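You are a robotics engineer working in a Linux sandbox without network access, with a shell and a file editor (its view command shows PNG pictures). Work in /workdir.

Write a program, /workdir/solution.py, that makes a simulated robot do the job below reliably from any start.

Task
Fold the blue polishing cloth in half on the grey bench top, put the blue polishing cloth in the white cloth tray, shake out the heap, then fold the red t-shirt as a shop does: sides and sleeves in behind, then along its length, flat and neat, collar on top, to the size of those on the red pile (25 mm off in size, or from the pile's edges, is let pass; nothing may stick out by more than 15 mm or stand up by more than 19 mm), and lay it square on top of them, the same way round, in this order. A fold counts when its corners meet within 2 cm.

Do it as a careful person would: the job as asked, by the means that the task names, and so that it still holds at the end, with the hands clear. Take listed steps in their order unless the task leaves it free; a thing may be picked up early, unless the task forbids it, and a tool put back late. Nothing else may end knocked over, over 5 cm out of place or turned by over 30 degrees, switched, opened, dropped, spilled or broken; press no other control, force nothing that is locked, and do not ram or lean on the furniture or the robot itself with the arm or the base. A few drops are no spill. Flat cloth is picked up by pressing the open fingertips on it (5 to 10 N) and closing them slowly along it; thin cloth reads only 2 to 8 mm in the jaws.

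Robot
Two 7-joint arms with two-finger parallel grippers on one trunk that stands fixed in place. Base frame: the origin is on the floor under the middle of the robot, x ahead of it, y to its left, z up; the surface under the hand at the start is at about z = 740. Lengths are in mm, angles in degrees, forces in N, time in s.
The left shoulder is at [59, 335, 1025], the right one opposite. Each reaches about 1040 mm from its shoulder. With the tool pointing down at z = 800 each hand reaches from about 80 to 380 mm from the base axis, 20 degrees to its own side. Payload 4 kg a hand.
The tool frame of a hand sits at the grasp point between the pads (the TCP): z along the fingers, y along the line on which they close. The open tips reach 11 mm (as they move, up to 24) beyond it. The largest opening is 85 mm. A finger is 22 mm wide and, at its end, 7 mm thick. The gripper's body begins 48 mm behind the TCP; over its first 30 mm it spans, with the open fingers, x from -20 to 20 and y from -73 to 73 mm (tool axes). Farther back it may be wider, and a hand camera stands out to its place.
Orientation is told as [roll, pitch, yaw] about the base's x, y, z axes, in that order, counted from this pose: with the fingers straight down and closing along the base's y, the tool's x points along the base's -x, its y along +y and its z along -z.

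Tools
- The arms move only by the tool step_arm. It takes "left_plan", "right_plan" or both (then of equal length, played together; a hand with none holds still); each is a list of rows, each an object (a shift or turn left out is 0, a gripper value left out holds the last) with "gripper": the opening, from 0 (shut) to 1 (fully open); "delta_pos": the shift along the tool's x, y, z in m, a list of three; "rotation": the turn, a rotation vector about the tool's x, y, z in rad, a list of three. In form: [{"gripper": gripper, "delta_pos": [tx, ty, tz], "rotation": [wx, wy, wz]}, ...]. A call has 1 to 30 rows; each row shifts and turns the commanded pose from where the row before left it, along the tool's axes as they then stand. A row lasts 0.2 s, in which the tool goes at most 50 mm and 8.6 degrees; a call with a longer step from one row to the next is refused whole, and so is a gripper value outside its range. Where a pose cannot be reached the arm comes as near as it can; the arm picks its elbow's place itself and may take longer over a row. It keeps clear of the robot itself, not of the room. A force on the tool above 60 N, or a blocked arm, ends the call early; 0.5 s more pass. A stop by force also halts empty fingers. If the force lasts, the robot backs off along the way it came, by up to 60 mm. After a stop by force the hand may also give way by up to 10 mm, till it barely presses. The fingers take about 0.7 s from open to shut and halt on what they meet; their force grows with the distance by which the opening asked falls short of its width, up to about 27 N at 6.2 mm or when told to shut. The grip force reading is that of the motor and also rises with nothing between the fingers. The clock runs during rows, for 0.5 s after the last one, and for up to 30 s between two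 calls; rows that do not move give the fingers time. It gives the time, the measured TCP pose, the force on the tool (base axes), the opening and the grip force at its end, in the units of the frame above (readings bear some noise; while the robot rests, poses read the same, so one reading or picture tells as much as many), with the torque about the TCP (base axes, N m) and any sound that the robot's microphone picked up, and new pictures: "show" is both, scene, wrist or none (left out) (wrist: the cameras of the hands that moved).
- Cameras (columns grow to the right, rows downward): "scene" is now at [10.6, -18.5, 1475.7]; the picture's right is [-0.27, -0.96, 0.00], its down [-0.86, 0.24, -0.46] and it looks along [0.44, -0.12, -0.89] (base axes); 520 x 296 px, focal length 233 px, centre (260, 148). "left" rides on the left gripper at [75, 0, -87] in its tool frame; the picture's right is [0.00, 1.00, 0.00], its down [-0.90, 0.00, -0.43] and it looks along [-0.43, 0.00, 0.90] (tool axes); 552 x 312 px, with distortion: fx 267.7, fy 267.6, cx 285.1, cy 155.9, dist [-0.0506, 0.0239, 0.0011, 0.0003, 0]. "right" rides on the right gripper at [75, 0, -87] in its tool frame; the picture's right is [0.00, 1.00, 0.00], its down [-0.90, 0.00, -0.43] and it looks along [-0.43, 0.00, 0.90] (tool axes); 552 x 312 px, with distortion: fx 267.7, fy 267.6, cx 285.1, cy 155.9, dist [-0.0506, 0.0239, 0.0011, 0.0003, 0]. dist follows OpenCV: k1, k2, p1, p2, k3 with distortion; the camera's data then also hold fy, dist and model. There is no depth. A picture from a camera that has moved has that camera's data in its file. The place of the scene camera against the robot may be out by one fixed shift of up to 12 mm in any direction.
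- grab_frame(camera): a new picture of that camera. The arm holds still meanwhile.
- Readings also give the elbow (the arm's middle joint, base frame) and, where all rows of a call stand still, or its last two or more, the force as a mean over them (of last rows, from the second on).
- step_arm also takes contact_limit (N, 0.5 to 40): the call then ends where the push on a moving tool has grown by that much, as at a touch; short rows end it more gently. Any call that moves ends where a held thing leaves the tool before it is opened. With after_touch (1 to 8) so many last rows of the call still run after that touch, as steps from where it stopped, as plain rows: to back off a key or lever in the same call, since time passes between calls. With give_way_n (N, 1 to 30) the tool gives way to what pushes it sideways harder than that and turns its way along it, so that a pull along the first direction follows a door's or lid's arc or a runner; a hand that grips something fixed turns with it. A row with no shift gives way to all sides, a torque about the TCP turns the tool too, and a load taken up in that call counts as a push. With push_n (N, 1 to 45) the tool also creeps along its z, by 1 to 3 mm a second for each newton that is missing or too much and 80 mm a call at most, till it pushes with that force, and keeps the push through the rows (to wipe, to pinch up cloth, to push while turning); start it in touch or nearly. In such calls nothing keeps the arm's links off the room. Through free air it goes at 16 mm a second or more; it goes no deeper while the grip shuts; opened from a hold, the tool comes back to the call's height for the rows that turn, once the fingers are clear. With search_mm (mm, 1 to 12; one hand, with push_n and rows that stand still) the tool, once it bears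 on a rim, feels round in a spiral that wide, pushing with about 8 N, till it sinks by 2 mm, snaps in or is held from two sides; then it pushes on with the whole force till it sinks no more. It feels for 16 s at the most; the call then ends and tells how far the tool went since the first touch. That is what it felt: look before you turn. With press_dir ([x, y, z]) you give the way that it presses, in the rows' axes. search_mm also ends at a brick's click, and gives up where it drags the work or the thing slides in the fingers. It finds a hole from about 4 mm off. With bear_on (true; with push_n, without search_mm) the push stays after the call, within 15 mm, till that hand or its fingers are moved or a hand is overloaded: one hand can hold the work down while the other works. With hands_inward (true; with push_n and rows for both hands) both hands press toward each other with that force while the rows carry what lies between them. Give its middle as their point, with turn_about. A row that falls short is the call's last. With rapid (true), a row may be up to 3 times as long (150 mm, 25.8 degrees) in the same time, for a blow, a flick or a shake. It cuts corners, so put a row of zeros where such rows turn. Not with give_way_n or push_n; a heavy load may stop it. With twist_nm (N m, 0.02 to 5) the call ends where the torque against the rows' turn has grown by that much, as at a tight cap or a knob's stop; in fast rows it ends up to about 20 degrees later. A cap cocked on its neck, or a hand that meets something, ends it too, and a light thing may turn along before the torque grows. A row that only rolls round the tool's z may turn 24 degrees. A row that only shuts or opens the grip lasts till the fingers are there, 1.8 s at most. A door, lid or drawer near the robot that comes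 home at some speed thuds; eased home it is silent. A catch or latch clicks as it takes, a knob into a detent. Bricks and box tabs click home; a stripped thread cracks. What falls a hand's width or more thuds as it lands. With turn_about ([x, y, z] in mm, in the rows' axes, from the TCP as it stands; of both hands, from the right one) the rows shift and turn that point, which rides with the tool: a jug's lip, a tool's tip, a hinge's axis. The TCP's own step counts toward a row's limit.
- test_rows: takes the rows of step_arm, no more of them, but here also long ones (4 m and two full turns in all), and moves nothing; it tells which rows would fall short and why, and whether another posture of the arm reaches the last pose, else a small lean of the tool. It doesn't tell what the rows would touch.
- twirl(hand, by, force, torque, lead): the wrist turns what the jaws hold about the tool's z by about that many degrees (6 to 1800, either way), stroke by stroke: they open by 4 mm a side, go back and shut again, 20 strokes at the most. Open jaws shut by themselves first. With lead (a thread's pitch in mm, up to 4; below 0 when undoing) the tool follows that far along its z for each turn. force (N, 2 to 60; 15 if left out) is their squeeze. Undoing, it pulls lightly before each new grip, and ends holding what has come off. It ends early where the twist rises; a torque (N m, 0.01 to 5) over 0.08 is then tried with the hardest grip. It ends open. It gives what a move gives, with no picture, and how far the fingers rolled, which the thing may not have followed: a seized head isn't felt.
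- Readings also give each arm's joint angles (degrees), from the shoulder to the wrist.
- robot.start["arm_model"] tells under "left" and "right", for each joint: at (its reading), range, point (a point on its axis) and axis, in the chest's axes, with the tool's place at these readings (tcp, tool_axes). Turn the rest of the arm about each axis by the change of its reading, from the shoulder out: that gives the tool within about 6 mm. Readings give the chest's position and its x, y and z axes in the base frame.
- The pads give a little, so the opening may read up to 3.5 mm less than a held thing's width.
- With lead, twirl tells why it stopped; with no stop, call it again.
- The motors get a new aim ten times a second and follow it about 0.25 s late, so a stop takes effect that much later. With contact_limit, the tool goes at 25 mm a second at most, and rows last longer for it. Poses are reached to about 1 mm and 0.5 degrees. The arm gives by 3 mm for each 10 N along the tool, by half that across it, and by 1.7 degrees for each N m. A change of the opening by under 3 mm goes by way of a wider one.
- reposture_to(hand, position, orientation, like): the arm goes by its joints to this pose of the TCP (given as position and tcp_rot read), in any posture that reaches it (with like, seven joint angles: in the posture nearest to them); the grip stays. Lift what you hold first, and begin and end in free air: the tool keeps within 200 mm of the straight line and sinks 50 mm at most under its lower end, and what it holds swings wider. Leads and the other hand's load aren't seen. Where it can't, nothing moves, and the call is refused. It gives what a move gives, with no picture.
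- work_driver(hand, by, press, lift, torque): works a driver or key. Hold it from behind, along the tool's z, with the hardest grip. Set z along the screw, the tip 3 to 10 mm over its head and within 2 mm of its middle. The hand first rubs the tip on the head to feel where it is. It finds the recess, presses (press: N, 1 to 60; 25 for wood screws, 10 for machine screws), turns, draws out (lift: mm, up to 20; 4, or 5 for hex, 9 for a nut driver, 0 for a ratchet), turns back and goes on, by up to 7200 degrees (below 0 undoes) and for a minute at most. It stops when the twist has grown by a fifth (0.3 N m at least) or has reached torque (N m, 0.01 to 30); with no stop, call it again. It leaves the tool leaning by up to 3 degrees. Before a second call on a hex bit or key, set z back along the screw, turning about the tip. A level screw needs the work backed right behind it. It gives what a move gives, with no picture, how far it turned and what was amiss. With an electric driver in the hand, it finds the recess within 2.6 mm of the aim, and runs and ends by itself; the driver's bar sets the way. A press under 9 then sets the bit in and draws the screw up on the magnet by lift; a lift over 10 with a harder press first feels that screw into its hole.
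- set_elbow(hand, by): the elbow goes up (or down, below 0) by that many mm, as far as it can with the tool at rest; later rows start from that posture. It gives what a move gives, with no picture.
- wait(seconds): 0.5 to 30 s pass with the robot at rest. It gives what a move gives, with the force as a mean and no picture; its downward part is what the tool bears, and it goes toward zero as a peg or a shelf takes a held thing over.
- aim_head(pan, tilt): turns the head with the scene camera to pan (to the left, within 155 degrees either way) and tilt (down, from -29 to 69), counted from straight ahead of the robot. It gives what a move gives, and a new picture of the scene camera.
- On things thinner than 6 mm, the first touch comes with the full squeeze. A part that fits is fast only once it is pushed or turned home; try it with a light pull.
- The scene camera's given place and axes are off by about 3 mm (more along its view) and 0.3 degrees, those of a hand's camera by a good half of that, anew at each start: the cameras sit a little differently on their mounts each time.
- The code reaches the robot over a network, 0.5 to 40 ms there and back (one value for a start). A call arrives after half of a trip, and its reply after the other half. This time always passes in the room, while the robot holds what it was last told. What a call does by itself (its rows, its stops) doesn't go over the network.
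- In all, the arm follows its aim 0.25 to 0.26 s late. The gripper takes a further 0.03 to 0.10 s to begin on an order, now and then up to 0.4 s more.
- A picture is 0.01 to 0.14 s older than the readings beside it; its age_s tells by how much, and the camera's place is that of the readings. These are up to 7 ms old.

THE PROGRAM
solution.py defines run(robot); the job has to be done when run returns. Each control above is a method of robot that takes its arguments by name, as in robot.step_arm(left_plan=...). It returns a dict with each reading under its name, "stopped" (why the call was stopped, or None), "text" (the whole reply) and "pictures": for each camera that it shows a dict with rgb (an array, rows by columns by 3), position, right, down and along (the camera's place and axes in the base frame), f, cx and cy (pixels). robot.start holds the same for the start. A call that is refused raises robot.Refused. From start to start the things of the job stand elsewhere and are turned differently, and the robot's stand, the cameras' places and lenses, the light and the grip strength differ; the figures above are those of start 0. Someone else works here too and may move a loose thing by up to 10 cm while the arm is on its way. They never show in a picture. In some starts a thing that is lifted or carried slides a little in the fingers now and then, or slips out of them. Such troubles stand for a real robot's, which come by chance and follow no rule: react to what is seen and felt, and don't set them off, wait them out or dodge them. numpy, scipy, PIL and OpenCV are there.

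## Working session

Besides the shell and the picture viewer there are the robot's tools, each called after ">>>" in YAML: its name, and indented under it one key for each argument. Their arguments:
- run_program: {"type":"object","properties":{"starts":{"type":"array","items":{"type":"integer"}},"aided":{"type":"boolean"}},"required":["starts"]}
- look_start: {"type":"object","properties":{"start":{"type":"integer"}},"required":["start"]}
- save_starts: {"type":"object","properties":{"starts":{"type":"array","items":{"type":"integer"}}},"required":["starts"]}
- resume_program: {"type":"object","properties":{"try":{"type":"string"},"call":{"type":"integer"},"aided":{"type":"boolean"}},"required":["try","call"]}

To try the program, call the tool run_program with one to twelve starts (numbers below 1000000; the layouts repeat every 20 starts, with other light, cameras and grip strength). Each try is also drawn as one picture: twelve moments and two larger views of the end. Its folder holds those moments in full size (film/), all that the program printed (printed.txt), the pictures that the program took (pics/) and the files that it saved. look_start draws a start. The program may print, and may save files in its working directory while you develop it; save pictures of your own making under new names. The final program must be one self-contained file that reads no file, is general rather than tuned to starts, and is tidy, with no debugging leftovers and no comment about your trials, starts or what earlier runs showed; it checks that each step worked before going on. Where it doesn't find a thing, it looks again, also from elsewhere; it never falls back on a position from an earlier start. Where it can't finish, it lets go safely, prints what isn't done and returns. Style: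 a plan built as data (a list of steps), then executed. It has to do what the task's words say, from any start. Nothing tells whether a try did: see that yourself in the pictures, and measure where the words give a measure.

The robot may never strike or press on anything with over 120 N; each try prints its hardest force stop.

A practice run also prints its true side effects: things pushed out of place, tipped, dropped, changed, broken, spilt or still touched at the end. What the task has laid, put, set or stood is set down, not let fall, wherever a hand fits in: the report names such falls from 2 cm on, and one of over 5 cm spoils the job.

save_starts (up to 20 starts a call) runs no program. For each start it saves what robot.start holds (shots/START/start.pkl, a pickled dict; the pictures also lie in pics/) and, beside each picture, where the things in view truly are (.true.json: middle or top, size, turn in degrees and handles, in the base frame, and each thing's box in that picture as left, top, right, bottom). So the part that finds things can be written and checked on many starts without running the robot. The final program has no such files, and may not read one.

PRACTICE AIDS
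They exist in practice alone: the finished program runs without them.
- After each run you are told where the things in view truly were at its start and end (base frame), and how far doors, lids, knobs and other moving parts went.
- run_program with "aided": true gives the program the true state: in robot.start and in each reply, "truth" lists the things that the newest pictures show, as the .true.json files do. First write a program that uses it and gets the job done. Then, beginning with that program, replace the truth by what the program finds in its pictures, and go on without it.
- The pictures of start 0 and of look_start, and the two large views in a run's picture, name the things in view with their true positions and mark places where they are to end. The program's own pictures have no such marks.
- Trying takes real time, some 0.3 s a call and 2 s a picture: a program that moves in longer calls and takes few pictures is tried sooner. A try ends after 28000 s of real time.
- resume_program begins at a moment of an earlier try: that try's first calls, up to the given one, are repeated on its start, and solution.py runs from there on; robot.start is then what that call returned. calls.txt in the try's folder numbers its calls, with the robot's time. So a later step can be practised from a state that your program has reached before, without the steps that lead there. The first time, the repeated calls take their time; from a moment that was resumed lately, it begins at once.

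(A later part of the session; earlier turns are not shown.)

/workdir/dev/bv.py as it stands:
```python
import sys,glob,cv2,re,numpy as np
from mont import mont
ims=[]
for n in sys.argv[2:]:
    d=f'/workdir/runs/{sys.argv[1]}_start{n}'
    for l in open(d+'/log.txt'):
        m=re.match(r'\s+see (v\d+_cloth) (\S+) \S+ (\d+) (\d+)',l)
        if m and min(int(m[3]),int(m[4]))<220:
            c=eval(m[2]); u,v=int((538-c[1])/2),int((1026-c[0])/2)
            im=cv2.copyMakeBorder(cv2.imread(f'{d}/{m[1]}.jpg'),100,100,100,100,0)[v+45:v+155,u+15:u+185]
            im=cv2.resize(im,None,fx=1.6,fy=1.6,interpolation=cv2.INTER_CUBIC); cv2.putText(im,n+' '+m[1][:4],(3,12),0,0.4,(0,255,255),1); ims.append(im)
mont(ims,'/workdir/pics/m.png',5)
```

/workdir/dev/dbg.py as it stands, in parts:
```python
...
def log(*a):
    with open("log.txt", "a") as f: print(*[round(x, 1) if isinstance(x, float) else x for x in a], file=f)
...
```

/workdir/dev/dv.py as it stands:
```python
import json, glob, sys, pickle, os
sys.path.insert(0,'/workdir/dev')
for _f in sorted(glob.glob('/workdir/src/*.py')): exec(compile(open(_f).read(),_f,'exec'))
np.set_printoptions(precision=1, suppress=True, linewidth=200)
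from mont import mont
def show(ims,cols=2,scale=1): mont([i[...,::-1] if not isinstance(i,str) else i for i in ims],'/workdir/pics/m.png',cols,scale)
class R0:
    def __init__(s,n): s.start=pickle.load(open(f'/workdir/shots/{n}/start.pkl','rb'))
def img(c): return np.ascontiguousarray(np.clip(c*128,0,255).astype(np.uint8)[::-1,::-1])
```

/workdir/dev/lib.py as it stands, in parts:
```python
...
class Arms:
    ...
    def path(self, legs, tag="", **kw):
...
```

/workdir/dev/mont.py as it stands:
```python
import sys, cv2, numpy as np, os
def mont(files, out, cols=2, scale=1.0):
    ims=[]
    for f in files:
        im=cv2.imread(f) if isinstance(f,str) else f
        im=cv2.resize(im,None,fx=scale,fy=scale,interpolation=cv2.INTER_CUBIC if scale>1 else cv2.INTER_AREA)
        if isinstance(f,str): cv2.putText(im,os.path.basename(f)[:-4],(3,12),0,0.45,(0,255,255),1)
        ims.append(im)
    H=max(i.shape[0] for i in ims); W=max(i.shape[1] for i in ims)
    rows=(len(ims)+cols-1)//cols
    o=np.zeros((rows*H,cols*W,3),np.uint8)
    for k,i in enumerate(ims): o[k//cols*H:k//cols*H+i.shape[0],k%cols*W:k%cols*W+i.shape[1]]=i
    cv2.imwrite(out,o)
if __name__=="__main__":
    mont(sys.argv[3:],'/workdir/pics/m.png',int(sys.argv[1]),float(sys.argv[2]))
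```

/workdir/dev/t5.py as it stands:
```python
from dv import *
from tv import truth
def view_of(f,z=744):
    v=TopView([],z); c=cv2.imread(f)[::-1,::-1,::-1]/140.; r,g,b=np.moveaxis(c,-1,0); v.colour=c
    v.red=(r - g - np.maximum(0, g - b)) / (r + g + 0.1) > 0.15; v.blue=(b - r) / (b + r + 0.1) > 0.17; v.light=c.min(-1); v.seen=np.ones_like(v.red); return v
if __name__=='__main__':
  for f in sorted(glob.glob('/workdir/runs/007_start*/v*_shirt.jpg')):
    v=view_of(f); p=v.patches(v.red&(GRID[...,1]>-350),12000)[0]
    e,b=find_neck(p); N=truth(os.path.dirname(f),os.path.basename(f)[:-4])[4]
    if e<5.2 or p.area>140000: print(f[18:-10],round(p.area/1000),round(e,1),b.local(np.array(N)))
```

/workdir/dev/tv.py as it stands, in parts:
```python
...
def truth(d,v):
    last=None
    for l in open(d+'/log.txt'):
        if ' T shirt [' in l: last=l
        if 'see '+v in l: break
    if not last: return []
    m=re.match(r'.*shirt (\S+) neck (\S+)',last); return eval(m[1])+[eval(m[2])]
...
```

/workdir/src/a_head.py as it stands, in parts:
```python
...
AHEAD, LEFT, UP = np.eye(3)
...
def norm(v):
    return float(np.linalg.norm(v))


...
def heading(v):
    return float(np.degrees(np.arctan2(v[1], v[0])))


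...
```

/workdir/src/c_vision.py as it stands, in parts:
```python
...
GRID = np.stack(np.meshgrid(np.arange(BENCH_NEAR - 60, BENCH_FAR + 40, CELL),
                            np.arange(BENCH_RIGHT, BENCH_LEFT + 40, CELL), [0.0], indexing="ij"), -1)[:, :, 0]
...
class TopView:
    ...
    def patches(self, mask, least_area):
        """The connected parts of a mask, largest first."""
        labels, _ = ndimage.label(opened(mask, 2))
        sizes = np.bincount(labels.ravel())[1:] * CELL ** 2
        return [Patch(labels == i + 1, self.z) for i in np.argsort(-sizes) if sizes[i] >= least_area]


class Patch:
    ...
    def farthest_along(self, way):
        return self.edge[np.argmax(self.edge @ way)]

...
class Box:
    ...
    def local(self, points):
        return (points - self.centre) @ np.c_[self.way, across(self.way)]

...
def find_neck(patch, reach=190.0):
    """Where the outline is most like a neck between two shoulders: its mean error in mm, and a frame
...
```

```bash
cd /workdir; cat > dev/sum.sh <<'E'
#!/bin/bash
r=$1; shift
for n in "$@"; do echo -n "== $n: "; grep -E 'RESULT|STEP|! ' /workdir/runs/${r}_start$n/log.txt | grep -v 'STEP find\|touch' | sed -E 's/RESULT //; s/STEP /#/; s/; the commanded pose.*//; s/ +/ /g; s/([0-9]{2,})\.[0-9]/\1/g' | cut -c1-${W:-90} | tr '\n' ';'; echo; done
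E
chmod +x dev/sum.sh; dev/sum.sh 009 0 1 2 3 4 5 6 7 8 9 10 11
```

```text
== 0: #fold_cloth 11;#stow_cloth 30;FAILED stow_cloth the right hand holds nothing;#stow_cloth 46;#park_tray 59;#shake_out 73;length 0 161 neck 12 area 45;length 1 691 neck 6.1 area 112;length 2 700 neck 6.1 area 84; ! stopped in row 17 (left hand): the force on the tool changed by as much as was asked;width 744;length 0 5734 neck 3.4 area 189;#lay_flat 121;neck 3.2 [574. 347. 740.] 48 up False area 189;neck 6.5 [ 480. -201. 740.] -92 up True area 200;#fold_sides 139;hem [-406. 166.] [-474. -213.];hem grip ('edge', 0, 26, 3);held 6.5 7.7;hem grip ('across', 44); ! left short: row 16 (row 16: the arm would meet the other arm; short by 33 mm and 7.0 de; ! left short: row 1 (row 1: the arm would meet the other arm; short by 31 mm and 7.0 degr;FAILED fold_sides a hand cannot get to its place;#fold_sides 164;hem [-469. 171.] [-442. -259.];hem grip ('edge', 0, 26, 3); ! right short: row 2 (row 2: the arm would meet the other arm; short by 21 mm and 1.0 deg;FAILED fold_sides a hand cannot get to its place;#stack 174;
== 1: #fold_cloth 13;#stow_cloth 34;#park_tray 49;#shake_out 67;length 0 156 neck 12 area 43;length 1 638 neck 6.8 area 103;length 2 682 neck 5.2 area 110;length 3 707 neck 4.6 area 118; ! stopped in row 16 (left hand): the force on the tool changed by as much as was asked;width 734;length 0 5738 neck 8.2 area 206;length 1 713 neck 4.6 area 91;length 2 667 neck 5.9 area 124;length 3 686 neck 6.8 area 117; ! stopped in row 14 (left hand): the force on the tool changed by as much as was asked;width 710;length 0 5654 neck 5.6 area 141;FAILED shake_out the t-shirt does not fall open;
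== 2: #fold_cloth 13;#stow_cloth 34;#park_tray 49;#shake_out 65;length 0 151 neck 14 area 41;length 1 652 neck 6.0 area 89;length 2 726 neck 7.3 area 104; ! stopped in row 20 (left hand): the force on the tool changed by as much as was asked;width 766;length 0 5785 neck 3.4 area 216;#lay_flat 113;neck 3.1 [ 651. -153. 740.] -43 up True area 216;neck 2.7 [ 543. -207. 740.] -89 up True area 305;#fold_sides 130;hem [-661. -162.] [-666. 269.];hem grip ('across', 64);held 5.2 5.7;hem grip ('edge', 45, 30, 3);held 3.2 5.6;#stack 162;strip 660 268 262 2.9;held 6.7 2.3;
== 3: #fold_cloth 13;#stow_cloth 33;#park_tray 46;#shake_out 60;length 0 159 neck 12 area 44;length 1 705 neck 7.0 area 106;length 2 701 neck 6.3 area 109; ! stopped in row 15 (right hand): the force on the tool changed by as much as was asked;width 720;length 0 5788 neck 5.9 area 220;length 1 671 neck 6.4 area 116;length 2 692 neck 4.0 area 103;length 3 753 neck 7.3 area 134; ! stopped in row 20 (right hand): the force on the tool changed by as much as was asked;width 782;length 0 5741 neck 5.1 area 203;length 1 692 neck 7.1 area 116;FAILED shake_out the t-shirt does not fall open;
== 4: #fold_cloth 13;#stow_cloth 35;#park_tray 49;#shake_out 65;length 0 139 neck 14 area 38;length 1 653 neck 6.2 area 102;length 2 667 neck 7.5 area 108;length 3 617 neck 4.8 area 91;length 4 639 neck 4.9 area 104;length 5 683 neck 7.7 area 119; ! stopped in row 17 (left hand): the force on the tool changed by as much as was asked;width 739;length 0 5772 neck 3.6 area 225;#lay_flat 145;neck 3.0 [ 688. -148. 740.] -42 up True area 225;FAILED lay_flat the left hand holds nothing;
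== 5: #fold_cloth 13;#stow_cloth 32;#park_tray 46;#shake_out 62;length 0 157 neck 12 area 44;length 1 639 neck 5.2 area 104;length 2 667 neck 6.9 area 108;length 3 613 neck 6.2 area 103;length 4 681 neck 7.5 area 101; ! stopped in row 13 (left hand): the force on the tool changed by as much as was asked;width 703;length 0 5790 neck 3.8 area 244;#lay_flat 132;neck 3.6 [ 681. -155. 740.] -46 up False area 244;neck 4.9 [719. 82. 740.] 7.7 up True area 182;FAILED lay_flat the left hand holds nothing;
== 6: #fold_cloth 13;#stow_cloth 35; ! stopped in row 3 (left hand): the held thing left the tool;FAILED stow_cloth the robot stopped (stopped in row 3 (left hand): the held thing left the;#stow_cloth 49;#park_tray 63;#shake_out 79;length 0 144 neck 15 area 39;length 1 647 neck 6.9 area 99;length 2 641 neck 7.1 area 94;length 3 652 neck 6.4 area 109;length 4 659 neck 6.9 area 116; ! stopped in row 8 (right hand): the force on the tool changed by as much as was asked;width 653;length 0 5680 neck 8.2 area 172;length 1 739 neck 7.5 area 121; ! stopped in row 20 (right hand): the force on the tool changed by as much as was asked;width 777;length 0 5755 neck 6.4 area 212;length 1 643 neck 6.4 area 105;FAILED shake_out the t-shirt does not fall open;
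== 7: #fold_cloth 11;#stow_cloth 31; ! stopped in row 3 (right hand): the held thing left the tool;FAILED stow_cloth the robot stopped (stopped in row 3 (right hand): the held thing left th;#stow_cloth 47;#park_tray 62;#shake_out 76;length 0 142 neck 15 area 38;length 1 684 neck 6.2 area 110;length 2 722 neck 6.5 area 110; ! stopped in row 15 (right hand): the force on the tool changed by as much as was asked;width 721;length 0 5699 neck 7.1 area 183;length 1 754 neck 6.6 area 137; ! stopped in row 20 (right hand): the force on the tool changed by as much as was asked;width 771;length 0 5766 neck 3.5 area 226;#lay_flat 154;neck 3.3 [657. 297. 740.] 42 up True area 226;neck 3.5 [ 541. -230. 740.] -91 up True area 299;#fold_sides 173;hem [-636. -251.] [-634. 175.];hem grip ('edge', 0, 26, 3);held 3.1 3.0;hem grip ('edge', 45, 30, 3);held 3.4 3.2;#stack 201;
== 8: #fold_cloth 14;#stow_cloth 33;#park_tray 49;#shake_out 68;length 0 163 neck 13 area 47;length 1 677 neck 8.1 area 110;length 2 693 neck 7.4 area 123;length 3 683 neck 6.2 area 109; ! stopped in row 16 (left hand): the force on the tool changed by as much as was asked;width 734;length 0 5746 neck 4.6 area 202;length 1 688 neck 7.4 area 114;length 2 664 neck 7.8 area 114;length 3 673 neck 7.4 area 103; ! stopped in row 12 (left hand): the force on the tool changed by as much as was asked;width 691;length 0 5680 neck 7.5 area 197;FAILED shake_out the t-shirt does not fall open;
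== 9: #fold_cloth 11;#stow_cloth 30;FAILED stow_cloth the left hand holds nothing;#stow_cloth 45;#park_tray 61;#shake_out 77;length 0 164 neck 12 area 46;length 1 717 neck 5.8 area 104;length 2 705 neck 6.3 area 106; ! stopped in row 17 (right hand): the force on the tool changed by as much as was asked;width 745;length 0 5676 neck 6.6 area 185;length 1 603 neck 6.2 area 99;length 2 652 neck 6.6 area 97;length 3 694 neck 8.2 area 100; ! stopped in row 15 (left hand): the force on the tool changed by as much as was asked;width 721;length 0 5738 neck 7.4 area 215;length 1 717 neck 7.6 area 116;FAILED shake_out the t-shirt does not fall open;
== 10: #fold_cloth 11;#stow_cloth 32;#park_tray 48;#shake_out 64;length 0 144 neck 15 area 40;length 1 689 neck 6.0 area 85;length 2 702 neck 6.3 area 107; ! stopped in row 20 (left hand): the force on the tool changed by as much as was asked;width 770;length 0 5748 neck 3.6 area 208;#lay_flat 113;neck 3.2 [665. 303. 740.] 41 up False area 208;neck 6.2 [424. 301. 740.] 94 up True area 216;FAILED lay_flat the left hand holds nothing;#lay_flat 148;neck 6.1 [429. 301. 740.] 95 up True area 215;FAILED lay_flat the left hand holds nothing;#fold_sides 163;hem [-443. -116.] [-497. 298.];hem grip ('edge', 0, 34, 0);held 2.8 6.7;hem grip ('across', 44);held 3.6 5.9;#stack 196;
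== 11: #fold_cloth 13;#stow_cloth 36;#park_tray 51;#shake_out 68;length 0 158 neck 12 area 44;length 1 645 neck 6.0 area 100;length 2 628 neck 3.4 area 88;length 3 672 neck 3.1 area 121; ! stopped in row 19 (left hand): the force on the tool changed by as much as was asked;width 757;length 0 5714 neck 5.0 area 180;length 1 743 neck 7.3 area 122; ! stopped in row 20 (left hand): the force on the tool changed by as much as was asked;width 776;length 0 5760 neck 3.6 area 224;#lay_flat 152;neck 3.4 [ 676. -155. 740.] -41 up False area 224;neck 5.0 [434. 279. 740.] 89 up True area 188;FAILED lay_flat the left hand holds nothing;
```

```bash
cd /workdir/dev && cat > va.py <<'E'
"""all shirt views: va.py run scale cols slice starts..."""
import sys,glob,subprocess
run,scale,cols,sl=sys.argv[1:5]; a=[]
for n in sys.argv[5:]:
    fs=sorted(glob.glob(f'/workdir/runs/{run}_start{n}/v*_shirt.jpg'))
    a+=[f'{run}:{n}:{f.split("/")[-1][:4]}' for f in eval(f'fs[{sl}]')]
subprocess.run(['python','/workdir/dev/tv.py',scale,cols]+a)
E
H0=50 python va.py 009 0.5 7 1:8 1 3 6 8 9 4
```

```text
(no output)
```

View /workdir/pics/m.png

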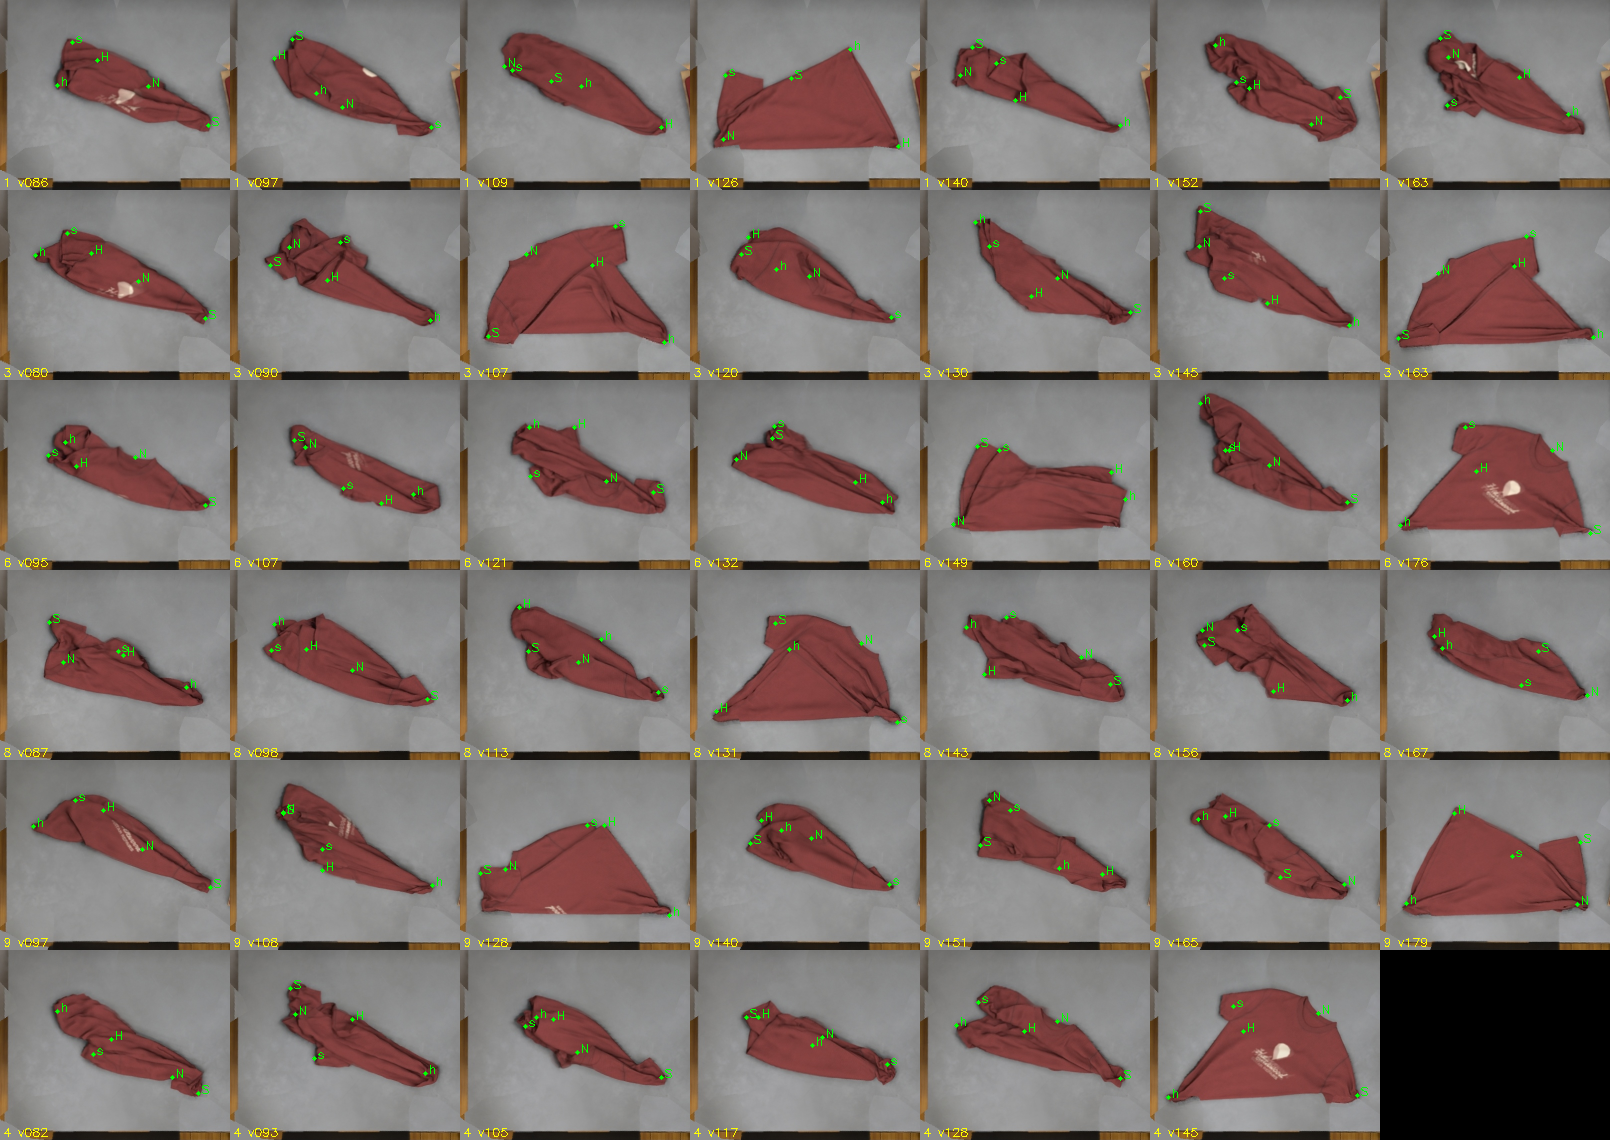

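```bash
cd /workdir/dev && H0=50 python tv.py 0.85 4 009:2:-4 009:2:-3 009:2:-2 009:2:-1 009:7:-4 009:7:-3 009:7:-2 009:7:-1 009:0:4 009:5:-1 009:10:4 009:11:-1; cp ../pics/m.png ../pics/m1.png; ls ../runs/009_start2/pics | grep png | tail -24 | tr '\n' ' '
```

```text
136_left.png 137_right.png 138_scene.png 150_scene.png 156_left.png 157_right.png 158_scene.png 166_scene.png 167_left.png 173_left.png 174_right.png 176_scene.png 185_scene.png 186_left.png 190_left.png 191_right.png 192_scene.png 194_right.png 203_scene.png 204_right.png 206_scene.png 208_scene.png 213_right.png 215_right.png 
```

View /workdir/pics/m1.png

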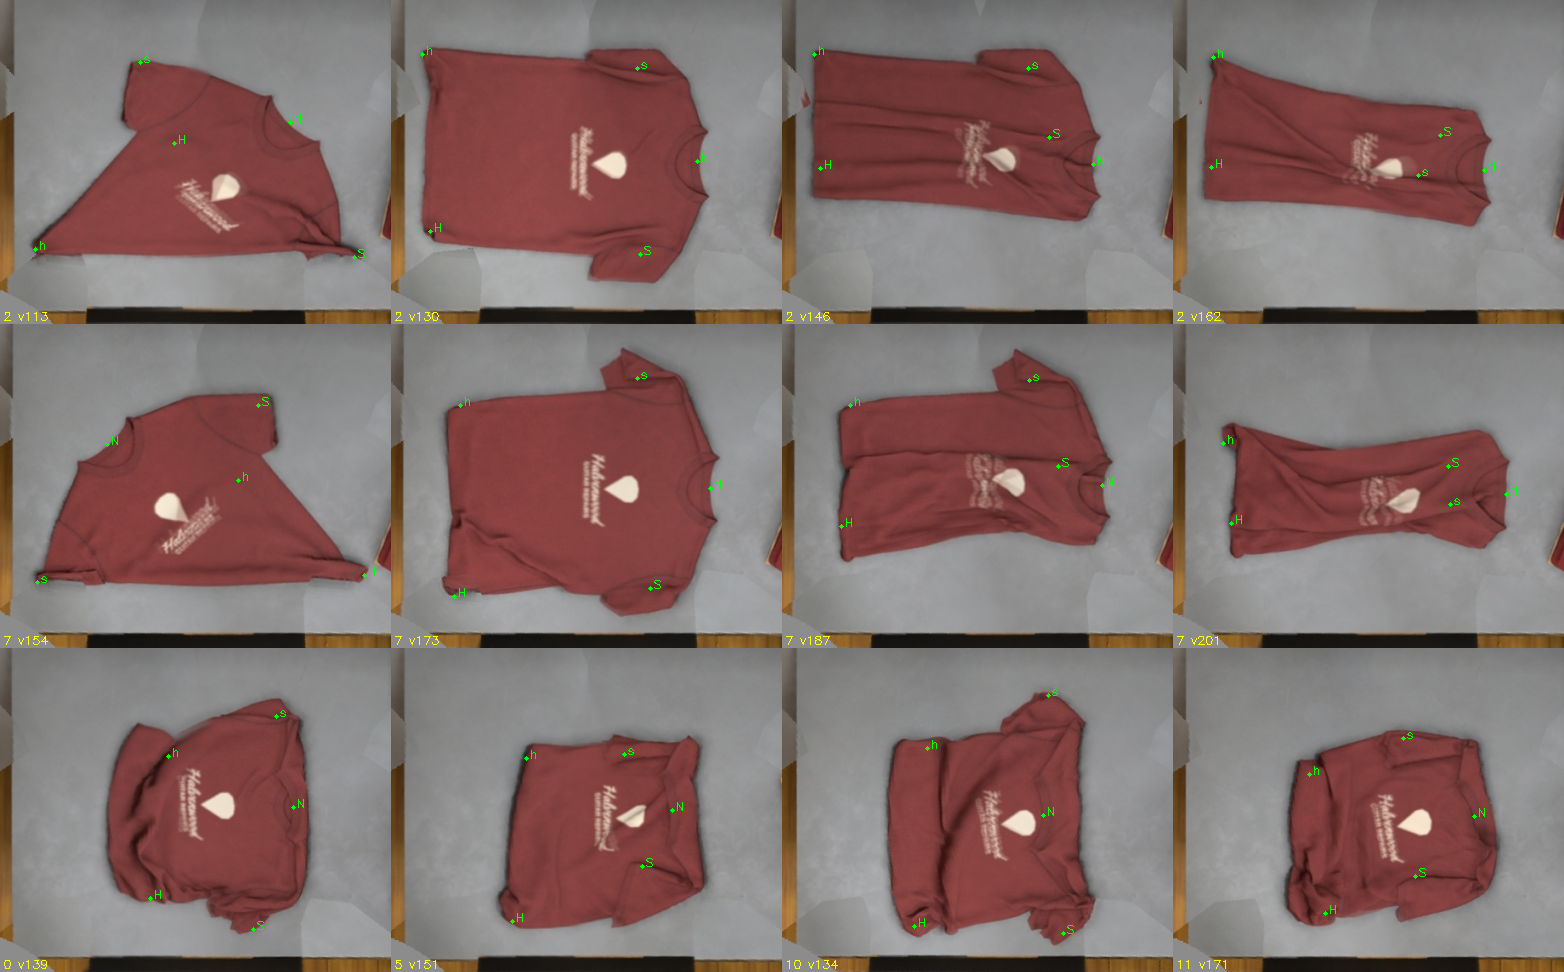

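```bash
cd /workdir && for n in 0 1 2 3 4 5 6 7 8 9 10 11; do echo -n "== $n "; awk '/T blue/{g=$4" "$5" "$9} /STEP park/{exit} /_cloth\/pinch [5-7] .*o[0-9]\.[0-9] /{match($0,/ o[0-9.]+/); a=substr($0,RSTART,RLENGTH); r=substr($0,RSTART+RLENGTH); match(r,/ o[0-9.]+/); printf "%s%s ", a, substr(r,RSTART,RLENGTH)} /see .*cloth/{if(k++>1)printf "%s | ", g}' runs/009_start$n/log.txt; echo; done; grep -B9 -m1 'FAILED' runs/009_start4/log.txt | cut -c1-210 | grep -v ' T '; grep -B5 -m1 'FAILED' runs/009_start0/log.txt | cut -c1-210| grep -v ' T '; cd dev; python bv.py 009 2 3 5 8 11; cp ../pics/m.png ../pics/m1.png; python - <<'E'
from mont import mont
d='/workdir/runs/009_start2/pics/'
mont([d+x+'.png' for x in '150_scene 166_scene 167_left 185_scene 186_left 203_scene 206_scene 213_right 215_right'.split()],'/workdir/pics/m.png',3)
E
```

```text
== 0  o4.0 o2.1 [0,7,-2] [7,5,-2] 756.0 |  o4.5 o0.0 [1,6,-2] [5,6,-2] 757.0 |  o8.6 o2.6 [-9,15,3] [-26,19,0] 759.0 | 
== 1  o2.5 o2.0 [6,-1,-2] [-3,-1,-2] 760.0 |  o1.8 o1.9 [-7,3,2] [-9,-2,0] 762.0 | 
== 2  o2.4 o2.0 [5,1,-2] [-2,-3,-2] 759.0 |  o2.6 o3.3 [-5,10,3] [-33,7,0] 760.0 | 
== 3  o2.2 o1.9 [5,0,-2] [-3,-1,-1] 761.0 |  o2.6 o2.0 [-30,12,0] [-66,2,0] 770.0 | 
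== 4  o2.7 o2.0 [4,0,-2] [-3,0,-1] 760.0 |  o2.0 o1.9 [-8,1,3] [-7,-2,1] 761.0 | 
== 5  o2.5 o1.9 [4,0,-2] [-2,-1,-1] 759.0 |  o2.5 o2.2 [-7,9,3] [-36,-3,0] 760.0 | 
== 6  o2.1 o2.0 [6,0,-2] [-2,-1,-1] 760.0 |  o6.7 o2.2 [1,7,-2] [11,6,-1] 797.0 |  o2.3 o5.4 [-9,13,1] [-26,12,0] 773.0 | 
== 7  o2.6 o1.9 [5,0,-2] [-3,-1,-1] 760.0 |  o2.1 o7.2 [6,1,-2] [-3,-2,-1] 757.0 |  o2.4 o1.8 [-10,8,3] [-27,-17,0] 766.0 | 
== 8  o2.5 o2.0 [2,1,-2] [-2,0,-2] 760.0 |  o2.5 o1.8 [-5,10,2] [-34,-3,0] 759.0 | 
== 9  o2.7 o1.9 [5,-1,-2] [-2,-1,-1] 761.0 |  o0.0 o2.6 [7,1,-2] [10,9,-2] 756.0 |  o4.3 o2.3 [-1,19,1] [-28,31,0] 760.0 | 
== 10  o2.2 o1.8 [1,10,-2] [13,9,-2] 760.0 |  o2.5 o2.8 [-11,14,2] [-26,7,0] 768.0 | 
== 11  o2.5 o3.0 [5,0,-2] [-3,-2,-2] 759.0 |  o2.8 o2.2 [-8,8,2] [-31,-9,0] 759.0 | 
[146 2366s t=368.3] begin/reposture reposture_to | l [772,97,892] F[0.3,-0.6,-0.9] o85.1 j[12,62,-21,36,18,70,4]
[147 2368s t=370.4] pinch/begin 8 | r [459,-262,890] F[-0.7,0.0,0.3] o85.2 j[13,24,5,108,-3,48,116]
[148 2369s t=371.2] pinch/begin 1 | l [771,97,893] F[-0.1,-0.9,-0.2] o85.1 j[12,61,-20,38,18,69,3] | r [459,-262,890] F[0.5,-0.1,-0.1] o85.2 j[13,24,5,108,-3,48,116]
[149 2377s t=372.9] spread/pinch 6 | l [781,92,766] F[0.5,-0.8,0.7] o44.0 j[12,71,-19,39,18,59,2] | r [459,-263,764] F[-0.7,-0.4,8.5] o44.5 j[12,38,3,115,-5,26,118]
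[150 2384s t=373.7] spread/pinch 1 | l [781,92,765] F[-1.2,0.9,4.4] o44.2 j[12,71,-19,39,18,59,3] | r [459,-263,764] F[-1.0,-0.4,5.3] o43.9 j[12,38,3,115,-5,26,118]
[151 2389s t=374.4] spread/pinch 1 | l [781,92,765] F[-1.4,0.7,4.8] o44.2 j[12,71,-19,39,18,59,3] | r [459,-263,764] F[-1.3,-0.4,7.1] o44.3 j[12,38,3,115,-5,26,118]
[152 2394s t=375.1] spread/pinch 1 | l [781,91,765] F[-1.6,0.6,6.7] o44.4 j[12,71,-19,39,18,59,3] | r [459,-263,764] F[-0.8,0.6,7.6] o44.3 j[12,38,3,115,-5,26,118]
[153 2412s t=377.1] spread/pinch 7 | l [774,74,767] F[-0.1,0.4,8.0] o0.1 j[13,71,-20,40,20,58,0] | r [476,-252,766] F[-2.2,-0.5,7.5] o2.9 j[13,39,3,111,-4,29,116]
RESULT FAILED lay_flat the left hand holds nothing
[33 138s t=53.4] pinch/begin 13 | l [634,214,893] F[0.1,-0.2,-0.8] o85.3 j[39,56,63,70,-48,81,-71] | r [634,-12,887] F[1.3,0.1,-0.3] o85.3 j[2,53,-30,68,-5,53,74]
[36 143s t=56.0] stow_cloth/pinch 6 | l [636,214,765] F[-0.6,-0.6,1.1] o42.0 j[38,66,58,76,-56,69,-66] | r [637,14,766] F[-0.3,-0.3,3.1] o42.4 j[5,64,-29,69,-4,41,76]
[37 145s t=56.7] stow_cloth/pinch 1 | l [636,214,764] F[0.5,-1.0,4.8] o42.0 j[38,66,58,76,-56,68,-66] | r [636,14,766] F[0.5,-1.0,4.2] o42.4 j[5,64,-29,70,-4,40,76]
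[38 151s t=58.7] stow_cloth/pinch 7 | l [656,214,766] F[-2.6,-1.6,7.3] o4.5 j[36,67,58,71,-55,70,-68] | r [657,14,768] F[0.1,0.8,2.9] o0.0 j[5,66,-29,63,-4,45,77]
RESULT FAILED stow_cloth the right hand holds nothing
```

View /workdir/pics/m.png

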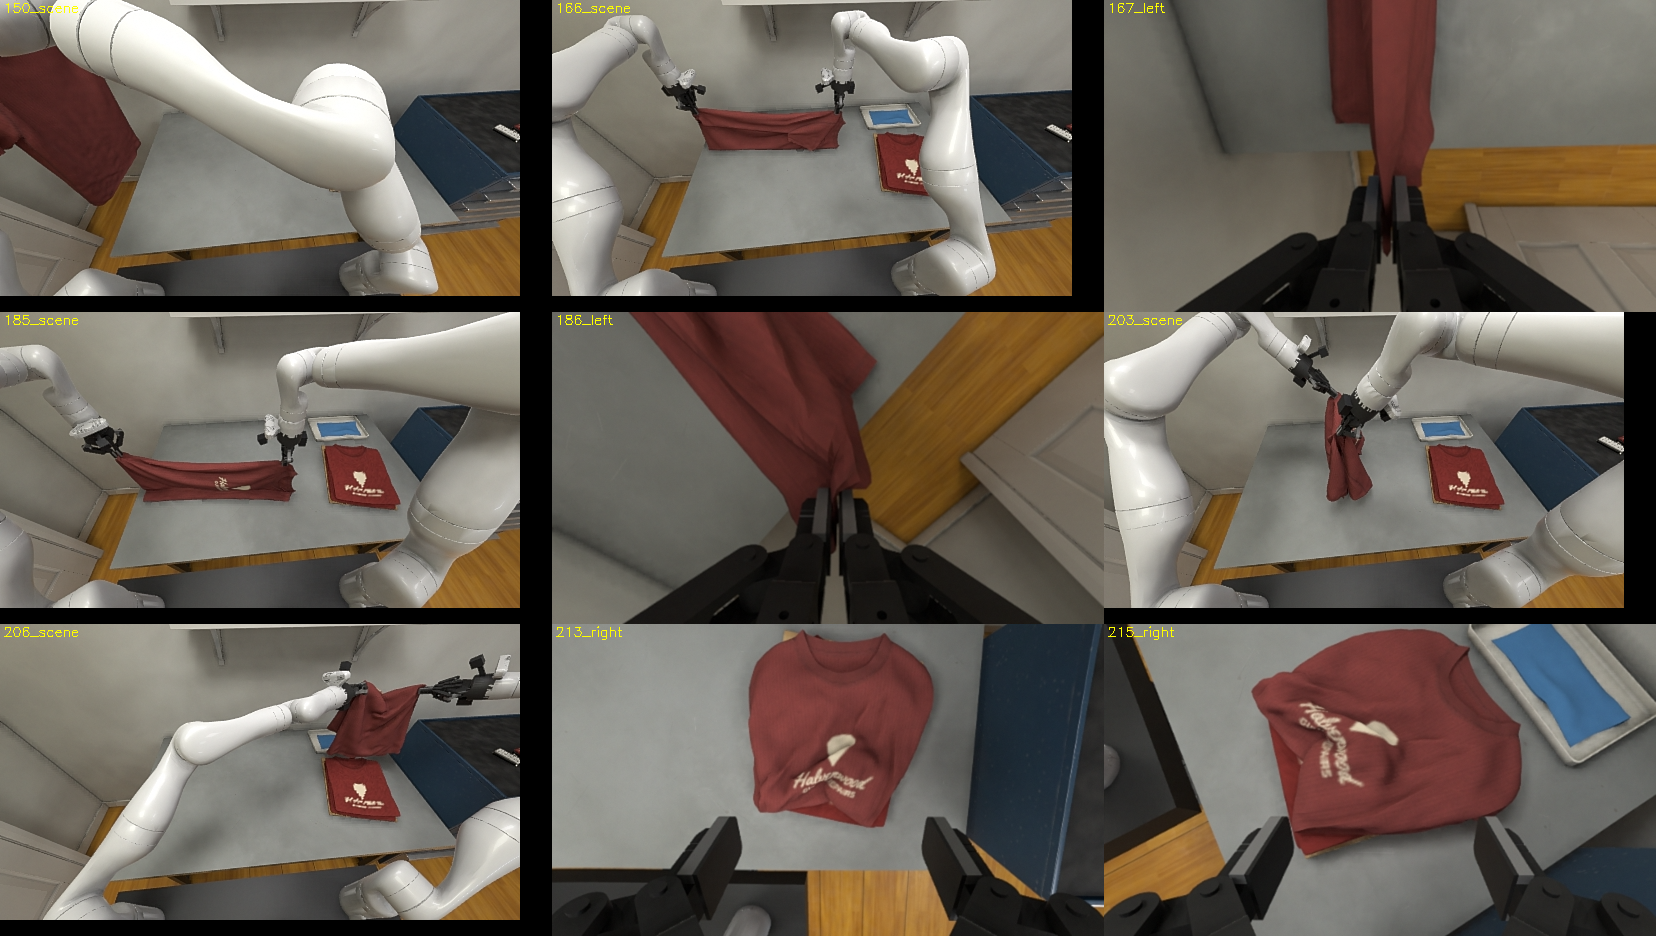

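View /workdir/pics/m1.png

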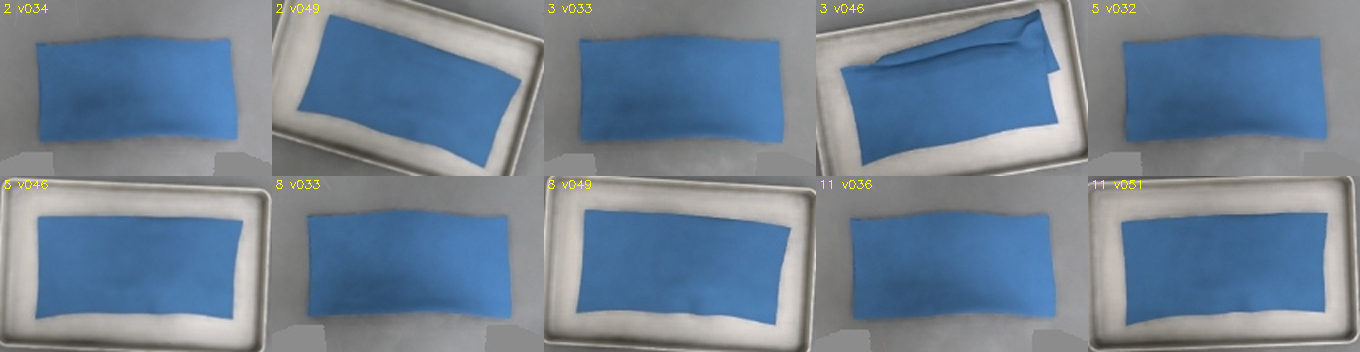

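```bash
cd /workdir/dev && cat > t7.py <<'E'
from t5 import *
for f in sorted(glob.glob('/workdir/runs/00[79]_start*/v*_shirt.jpg')):
    v=view_of(f); p=v.patches(v.red&(GRID[...,1]>-370),12000)[0]
    if p.area<140000 or np.ptp(p.edge[:,1])<690: continue
    N=truth(os.path.dirname(f),os.path.basename(f)[:-4])[4]; out=[]
    for reach in (150,190):
        e,b=find_neck(p,reach); out+=[round(e,1),b.local(np.array(N)).round(),round(heading(b.way))]
    print(f[14:-10].replace('start',''),round(p.area/1000),*out, sorted(round(norm(p.farthest_along(s*LEFT)-b.centre)) for s in (1,-1)))
E
python t7.py; grep -A8 -m1 'RESULT held' ../runs/009_start2/log.txt | sed 's/ j\[[^]]*\]//g'| cut -c1-200; grep -A8 -m1 'RESULT held' ../runs/009_start7/log.txt | sed 's/ j\[[^]]*\]//g'| cut -c1-200; grep -B1 'see v.*shirt' ../runs/009_start2/log.txt | tail -8 | cut -c1-150; grep 'T shirt \[' ../runs/009_start2/log.txt | tail -9 | cut -c1-170
```

```text
007_1/v122 216 5.7 [-20. 117.] 21 6.5 [ -39. -155.] 59 [199, 734]
007_10/v119 180 5.8 [-108.  264.] 22 6.2 [-25.  26.] 54 [93, 689]
007_11/v134 214 4.9 [-17.   5.] 42 5.0 [-15.   6.] 41 [352, 698]
007_3/v115 222 2.7 [-20.   6.] 35 3.1 [-19.   8.] 35 [369, 671]
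007_4/v128 220 2.7 [-21.  -2.] 38 4.0 [-20.  -0.] 37 [376, 683]
007_5/v121 228 2.4 [-21.   1.] 36 3.1 [-20.   1.] 37 [363, 682]
007_7/v128 214 5.0 [-35. 141.] -63 4.7 [-33. 143.] -63 [229, 723]
007_9/v161 227 2.3 [-23.  -0.] 38 2.5 [-23.   1.] 38 [356, 686]
009_0/v121 189 3.2 [-21.  -2.] 48 3.3 [-20.  -1.] 48 [257, 692]
009_1/v126 206 6.7 [-650.  182.] -65 8.2 [-651.  157.] -65 [176, 709]
009_1/v182 141 5.5 [-45. 110.] 41 5.8 [-46. 100.] 41 [219, 639]
009_10/v113 209 3.0 [-19.   3.] 42 3.5 [-17.   0.] 42 [363, 697]
009_11/v125 180 4.6 [-18.  -8.] -48 5.1 [-17.  -1.] -48 [214, 711]
009_11/v152 224 3.3 [-19.   2.] -41 3.6 [-19.   0.] -41 [395, 697]
009_2/v113 217 3.0 [-14.  -3.] -43 3.2 [-13.  -2.] -43 [360, 683]
009_3/v107 220 5.5 [-18.  -1.] 35 5.9 [-34. 143.] 22 [506, 619]
009_3/v163 203 4.4 [-17.   0.] 43 4.9 [-16.  -2.] 43 [301, 683]
009_4/v145 226 2.9 [-19.   1.] -42 3.5 [-19.   1.] -42 [376, 705]
009_5/v132 245 3.5 [-18.  -6.] -46 3.7 [-18.  -6.] -46 [387, 711]
009_6/v176 213 5.3 [-12.   0.] -46 6.3 [-10.   2.] -46 [348, 687]
009_7/v124 183 5.8 [-112. -152.] -174 7.1 [ -72. -372.] 176 [314, 420]
009_7/v154 227 3.2 [-18.  -0.] 42 3.4 [-17.   0.] 43 [352, 694]
009_8/v131 203 3.9 [-17.  -4.] -45 4.6 [-16.  -5.] -44 [352, 678]
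009_8/v184 198 6.6 [-686.  -46.] 75 7.5 [ -22. -185.] -66 [188, 695]
009_9/v128 186 6.1 [-47. 147.] 32 6.5 [-57. 176.] 29 [277, 614]
009_9/v179 216 6.0 [-31. 134.] -175 7.4 [-649. -111.] 65 [191, 700]
RESULT held 5.2 5.7
[136 1985s t=320.3] fold_side/carry 16 | l [706,432,996] F[-0.6,-0.6,-0.9] o4.5 | r [651,-182,997] F[0.2,0.0,-0.8] o3.4
   T shirt [[798,463,746],[694,429,931],[627,-94,773],[765,-43,741]] neck [642,-201,845] top 999.0 open 0.3
[139 2043s t=325.6] fold_side/carry 23 | l [469,448,766] F[0.8,0.6,2.5] o4.5 | r [412,-162,769] F[0.0,0.8,0.8] o3.4
   T shirt [[798,461,746],[531,448,741],[604,-92,741],[765,-43,741]] neck [541,-194,752] top 769.0 open 0.7
[140 2059s t=329.0] fold_side/release 14 | l [452,462,931] F[0.1,-0.6,0.3] o24.2 | r [395,-172,935] F[-0.2,0.4,0.3] o24.1
[141 2063s t=333.8] begin/reposture reposture_to | l [492,465,1172] F[0.1,-0.7,-1.3] o24.2
[142 2065s t=335.9] overview/begin 8 | r [490,-316,1173] F[-0.2,0.4,0.1] o84.5
[143 2066s t=337.2] overview/begin 1 | l [492,466,1173] F[0.0,-0.4,0.3] o85.0 | r [490,-316,1173] F[-0.5,-0.3,0.0] o84.5
RESULT held 3.1 3.0
[178 2310s t=392.6] fold_side/carry 16 | l [620,396,996] F[0.2,-0.8,-0.5] o3.1 | r [650,-181,998] F[0.2,1.0,-2.1] o3.0
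   T shirt [[736,376,747],[577,401,892],[627,-118,768],[795,-44,761]] neck [630,-211,851] top 987.0 open 0.4
[181 2364s t=397.6] fold_side/carry 22 | l [393,386,771] F[-0.3,-0.6,0.1] o3.1 | r [412,-184,770] F[0.7,0.2,1.2] o3.0
   T shirt [[736,377,747],[450,397,741],[593,-113,741],[795,-44,761]] neck [548,-217,743] top 779.0 open 0.6
[182 2377s t=400.1] fold_side/release 10 | l [375,398,931] F[-0.9,-0.4,0.5] o24.4 | r [396,-195,933] F[-0.2,0.2,-0.2] o24.0
[183 2380s t=402.9] overview/begin 11 | l [493,465,1174] F[0.3,-0.1,0.1] o85.3 | r [496,-315,1175] F[0.6,-1.0,0.3] o85.4
[184 2380s t=403.6] overview/begin 1 | l [492,466,1172] F[-0.2,-0.0,0.1] o85.3 | r [496,-315,1174] F[-0.1,-0.1,0.0] o85.4
   see v187_shirt [594,96,744] 6.4 356 609
[127 1819s t=301.6] overview/begin 16 | l [489,464,1171] F[-0.4,0.6,-0.5] o85.5 j[-66,29,-47,65,-16,95,91] | r [490,-314,1172] F[-0.1,-0.4,-0.5] o85.2
   see v130_shirt [563,136,744] -3.9 460 644
--
[143 2066s t=337.2] overview/begin 1 | l [492,466,1173] F[0.0,-0.4,0.3] o85.0 j[-51,25,-18,64,-29,100,100] | r [490,-316,1173] F[-0.5,-0.3,0.0] o84.5 
   see v146_shirt [614,135,744] -3.8 344 661
--
[159 2238s t=365.4] overview/begin 11 | l [491,466,1171] F[-0.2,0.6,-0.2] o84.8 j[-52,25,-20,65,-29,99,100] | r [492,-314,1174] F[-0.1,0.1,-0.5] o85.3
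   see v162_shirt [573,134,744] -7.7 268 660
   T shirt [[798,463,746],[694,429,931],[627,-94,773],[765,-43,741]] neck [642,-201,845] top 999.0 open 0.3
   T shirt [[798,461,746],[531,448,741],[604,-92,741],[765,-43,741]] neck [541,-194,752] top 769.0 open 0.7
   T shirt [[564,485,956],[532,447,742],[604,-93,741],[464,-44,791]] neck [432,-185,846] top 991.0 open 0.2
   T shirt [[777,454,741],[532,447,742],[608,-92,741],[514,-41,750]] neck [528,-196,742] top 775.0 open 0.5
   T shirt [[791,443,742],[532,447,742],[608,-91,741],[514,-39,749]] neck [526,-194,743] top 774.0 open 0.5
   T shirt [[693,93,805],[396,30,829],[468,16,826],[612,33,889]] neck [580,-31,792] top 1143.0 open 0.2
   T shirt [[687,-442,836],[641,-686,866],[664,-640,894],[665,-521,943]] neck [714,-563,853] top 1191.0 open 0.1
   T shirt [[687,-440,836],[642,-684,866],[663,-637,895],[665,-520,943]] neck [714,-562,853] top 1191.0 open 0.1
   T shirt [[652,-396,759],[623,-659,800],[620,-615,808],[582,-489,809]] neck [691,-550,789] top 850.0 open 0.3
```

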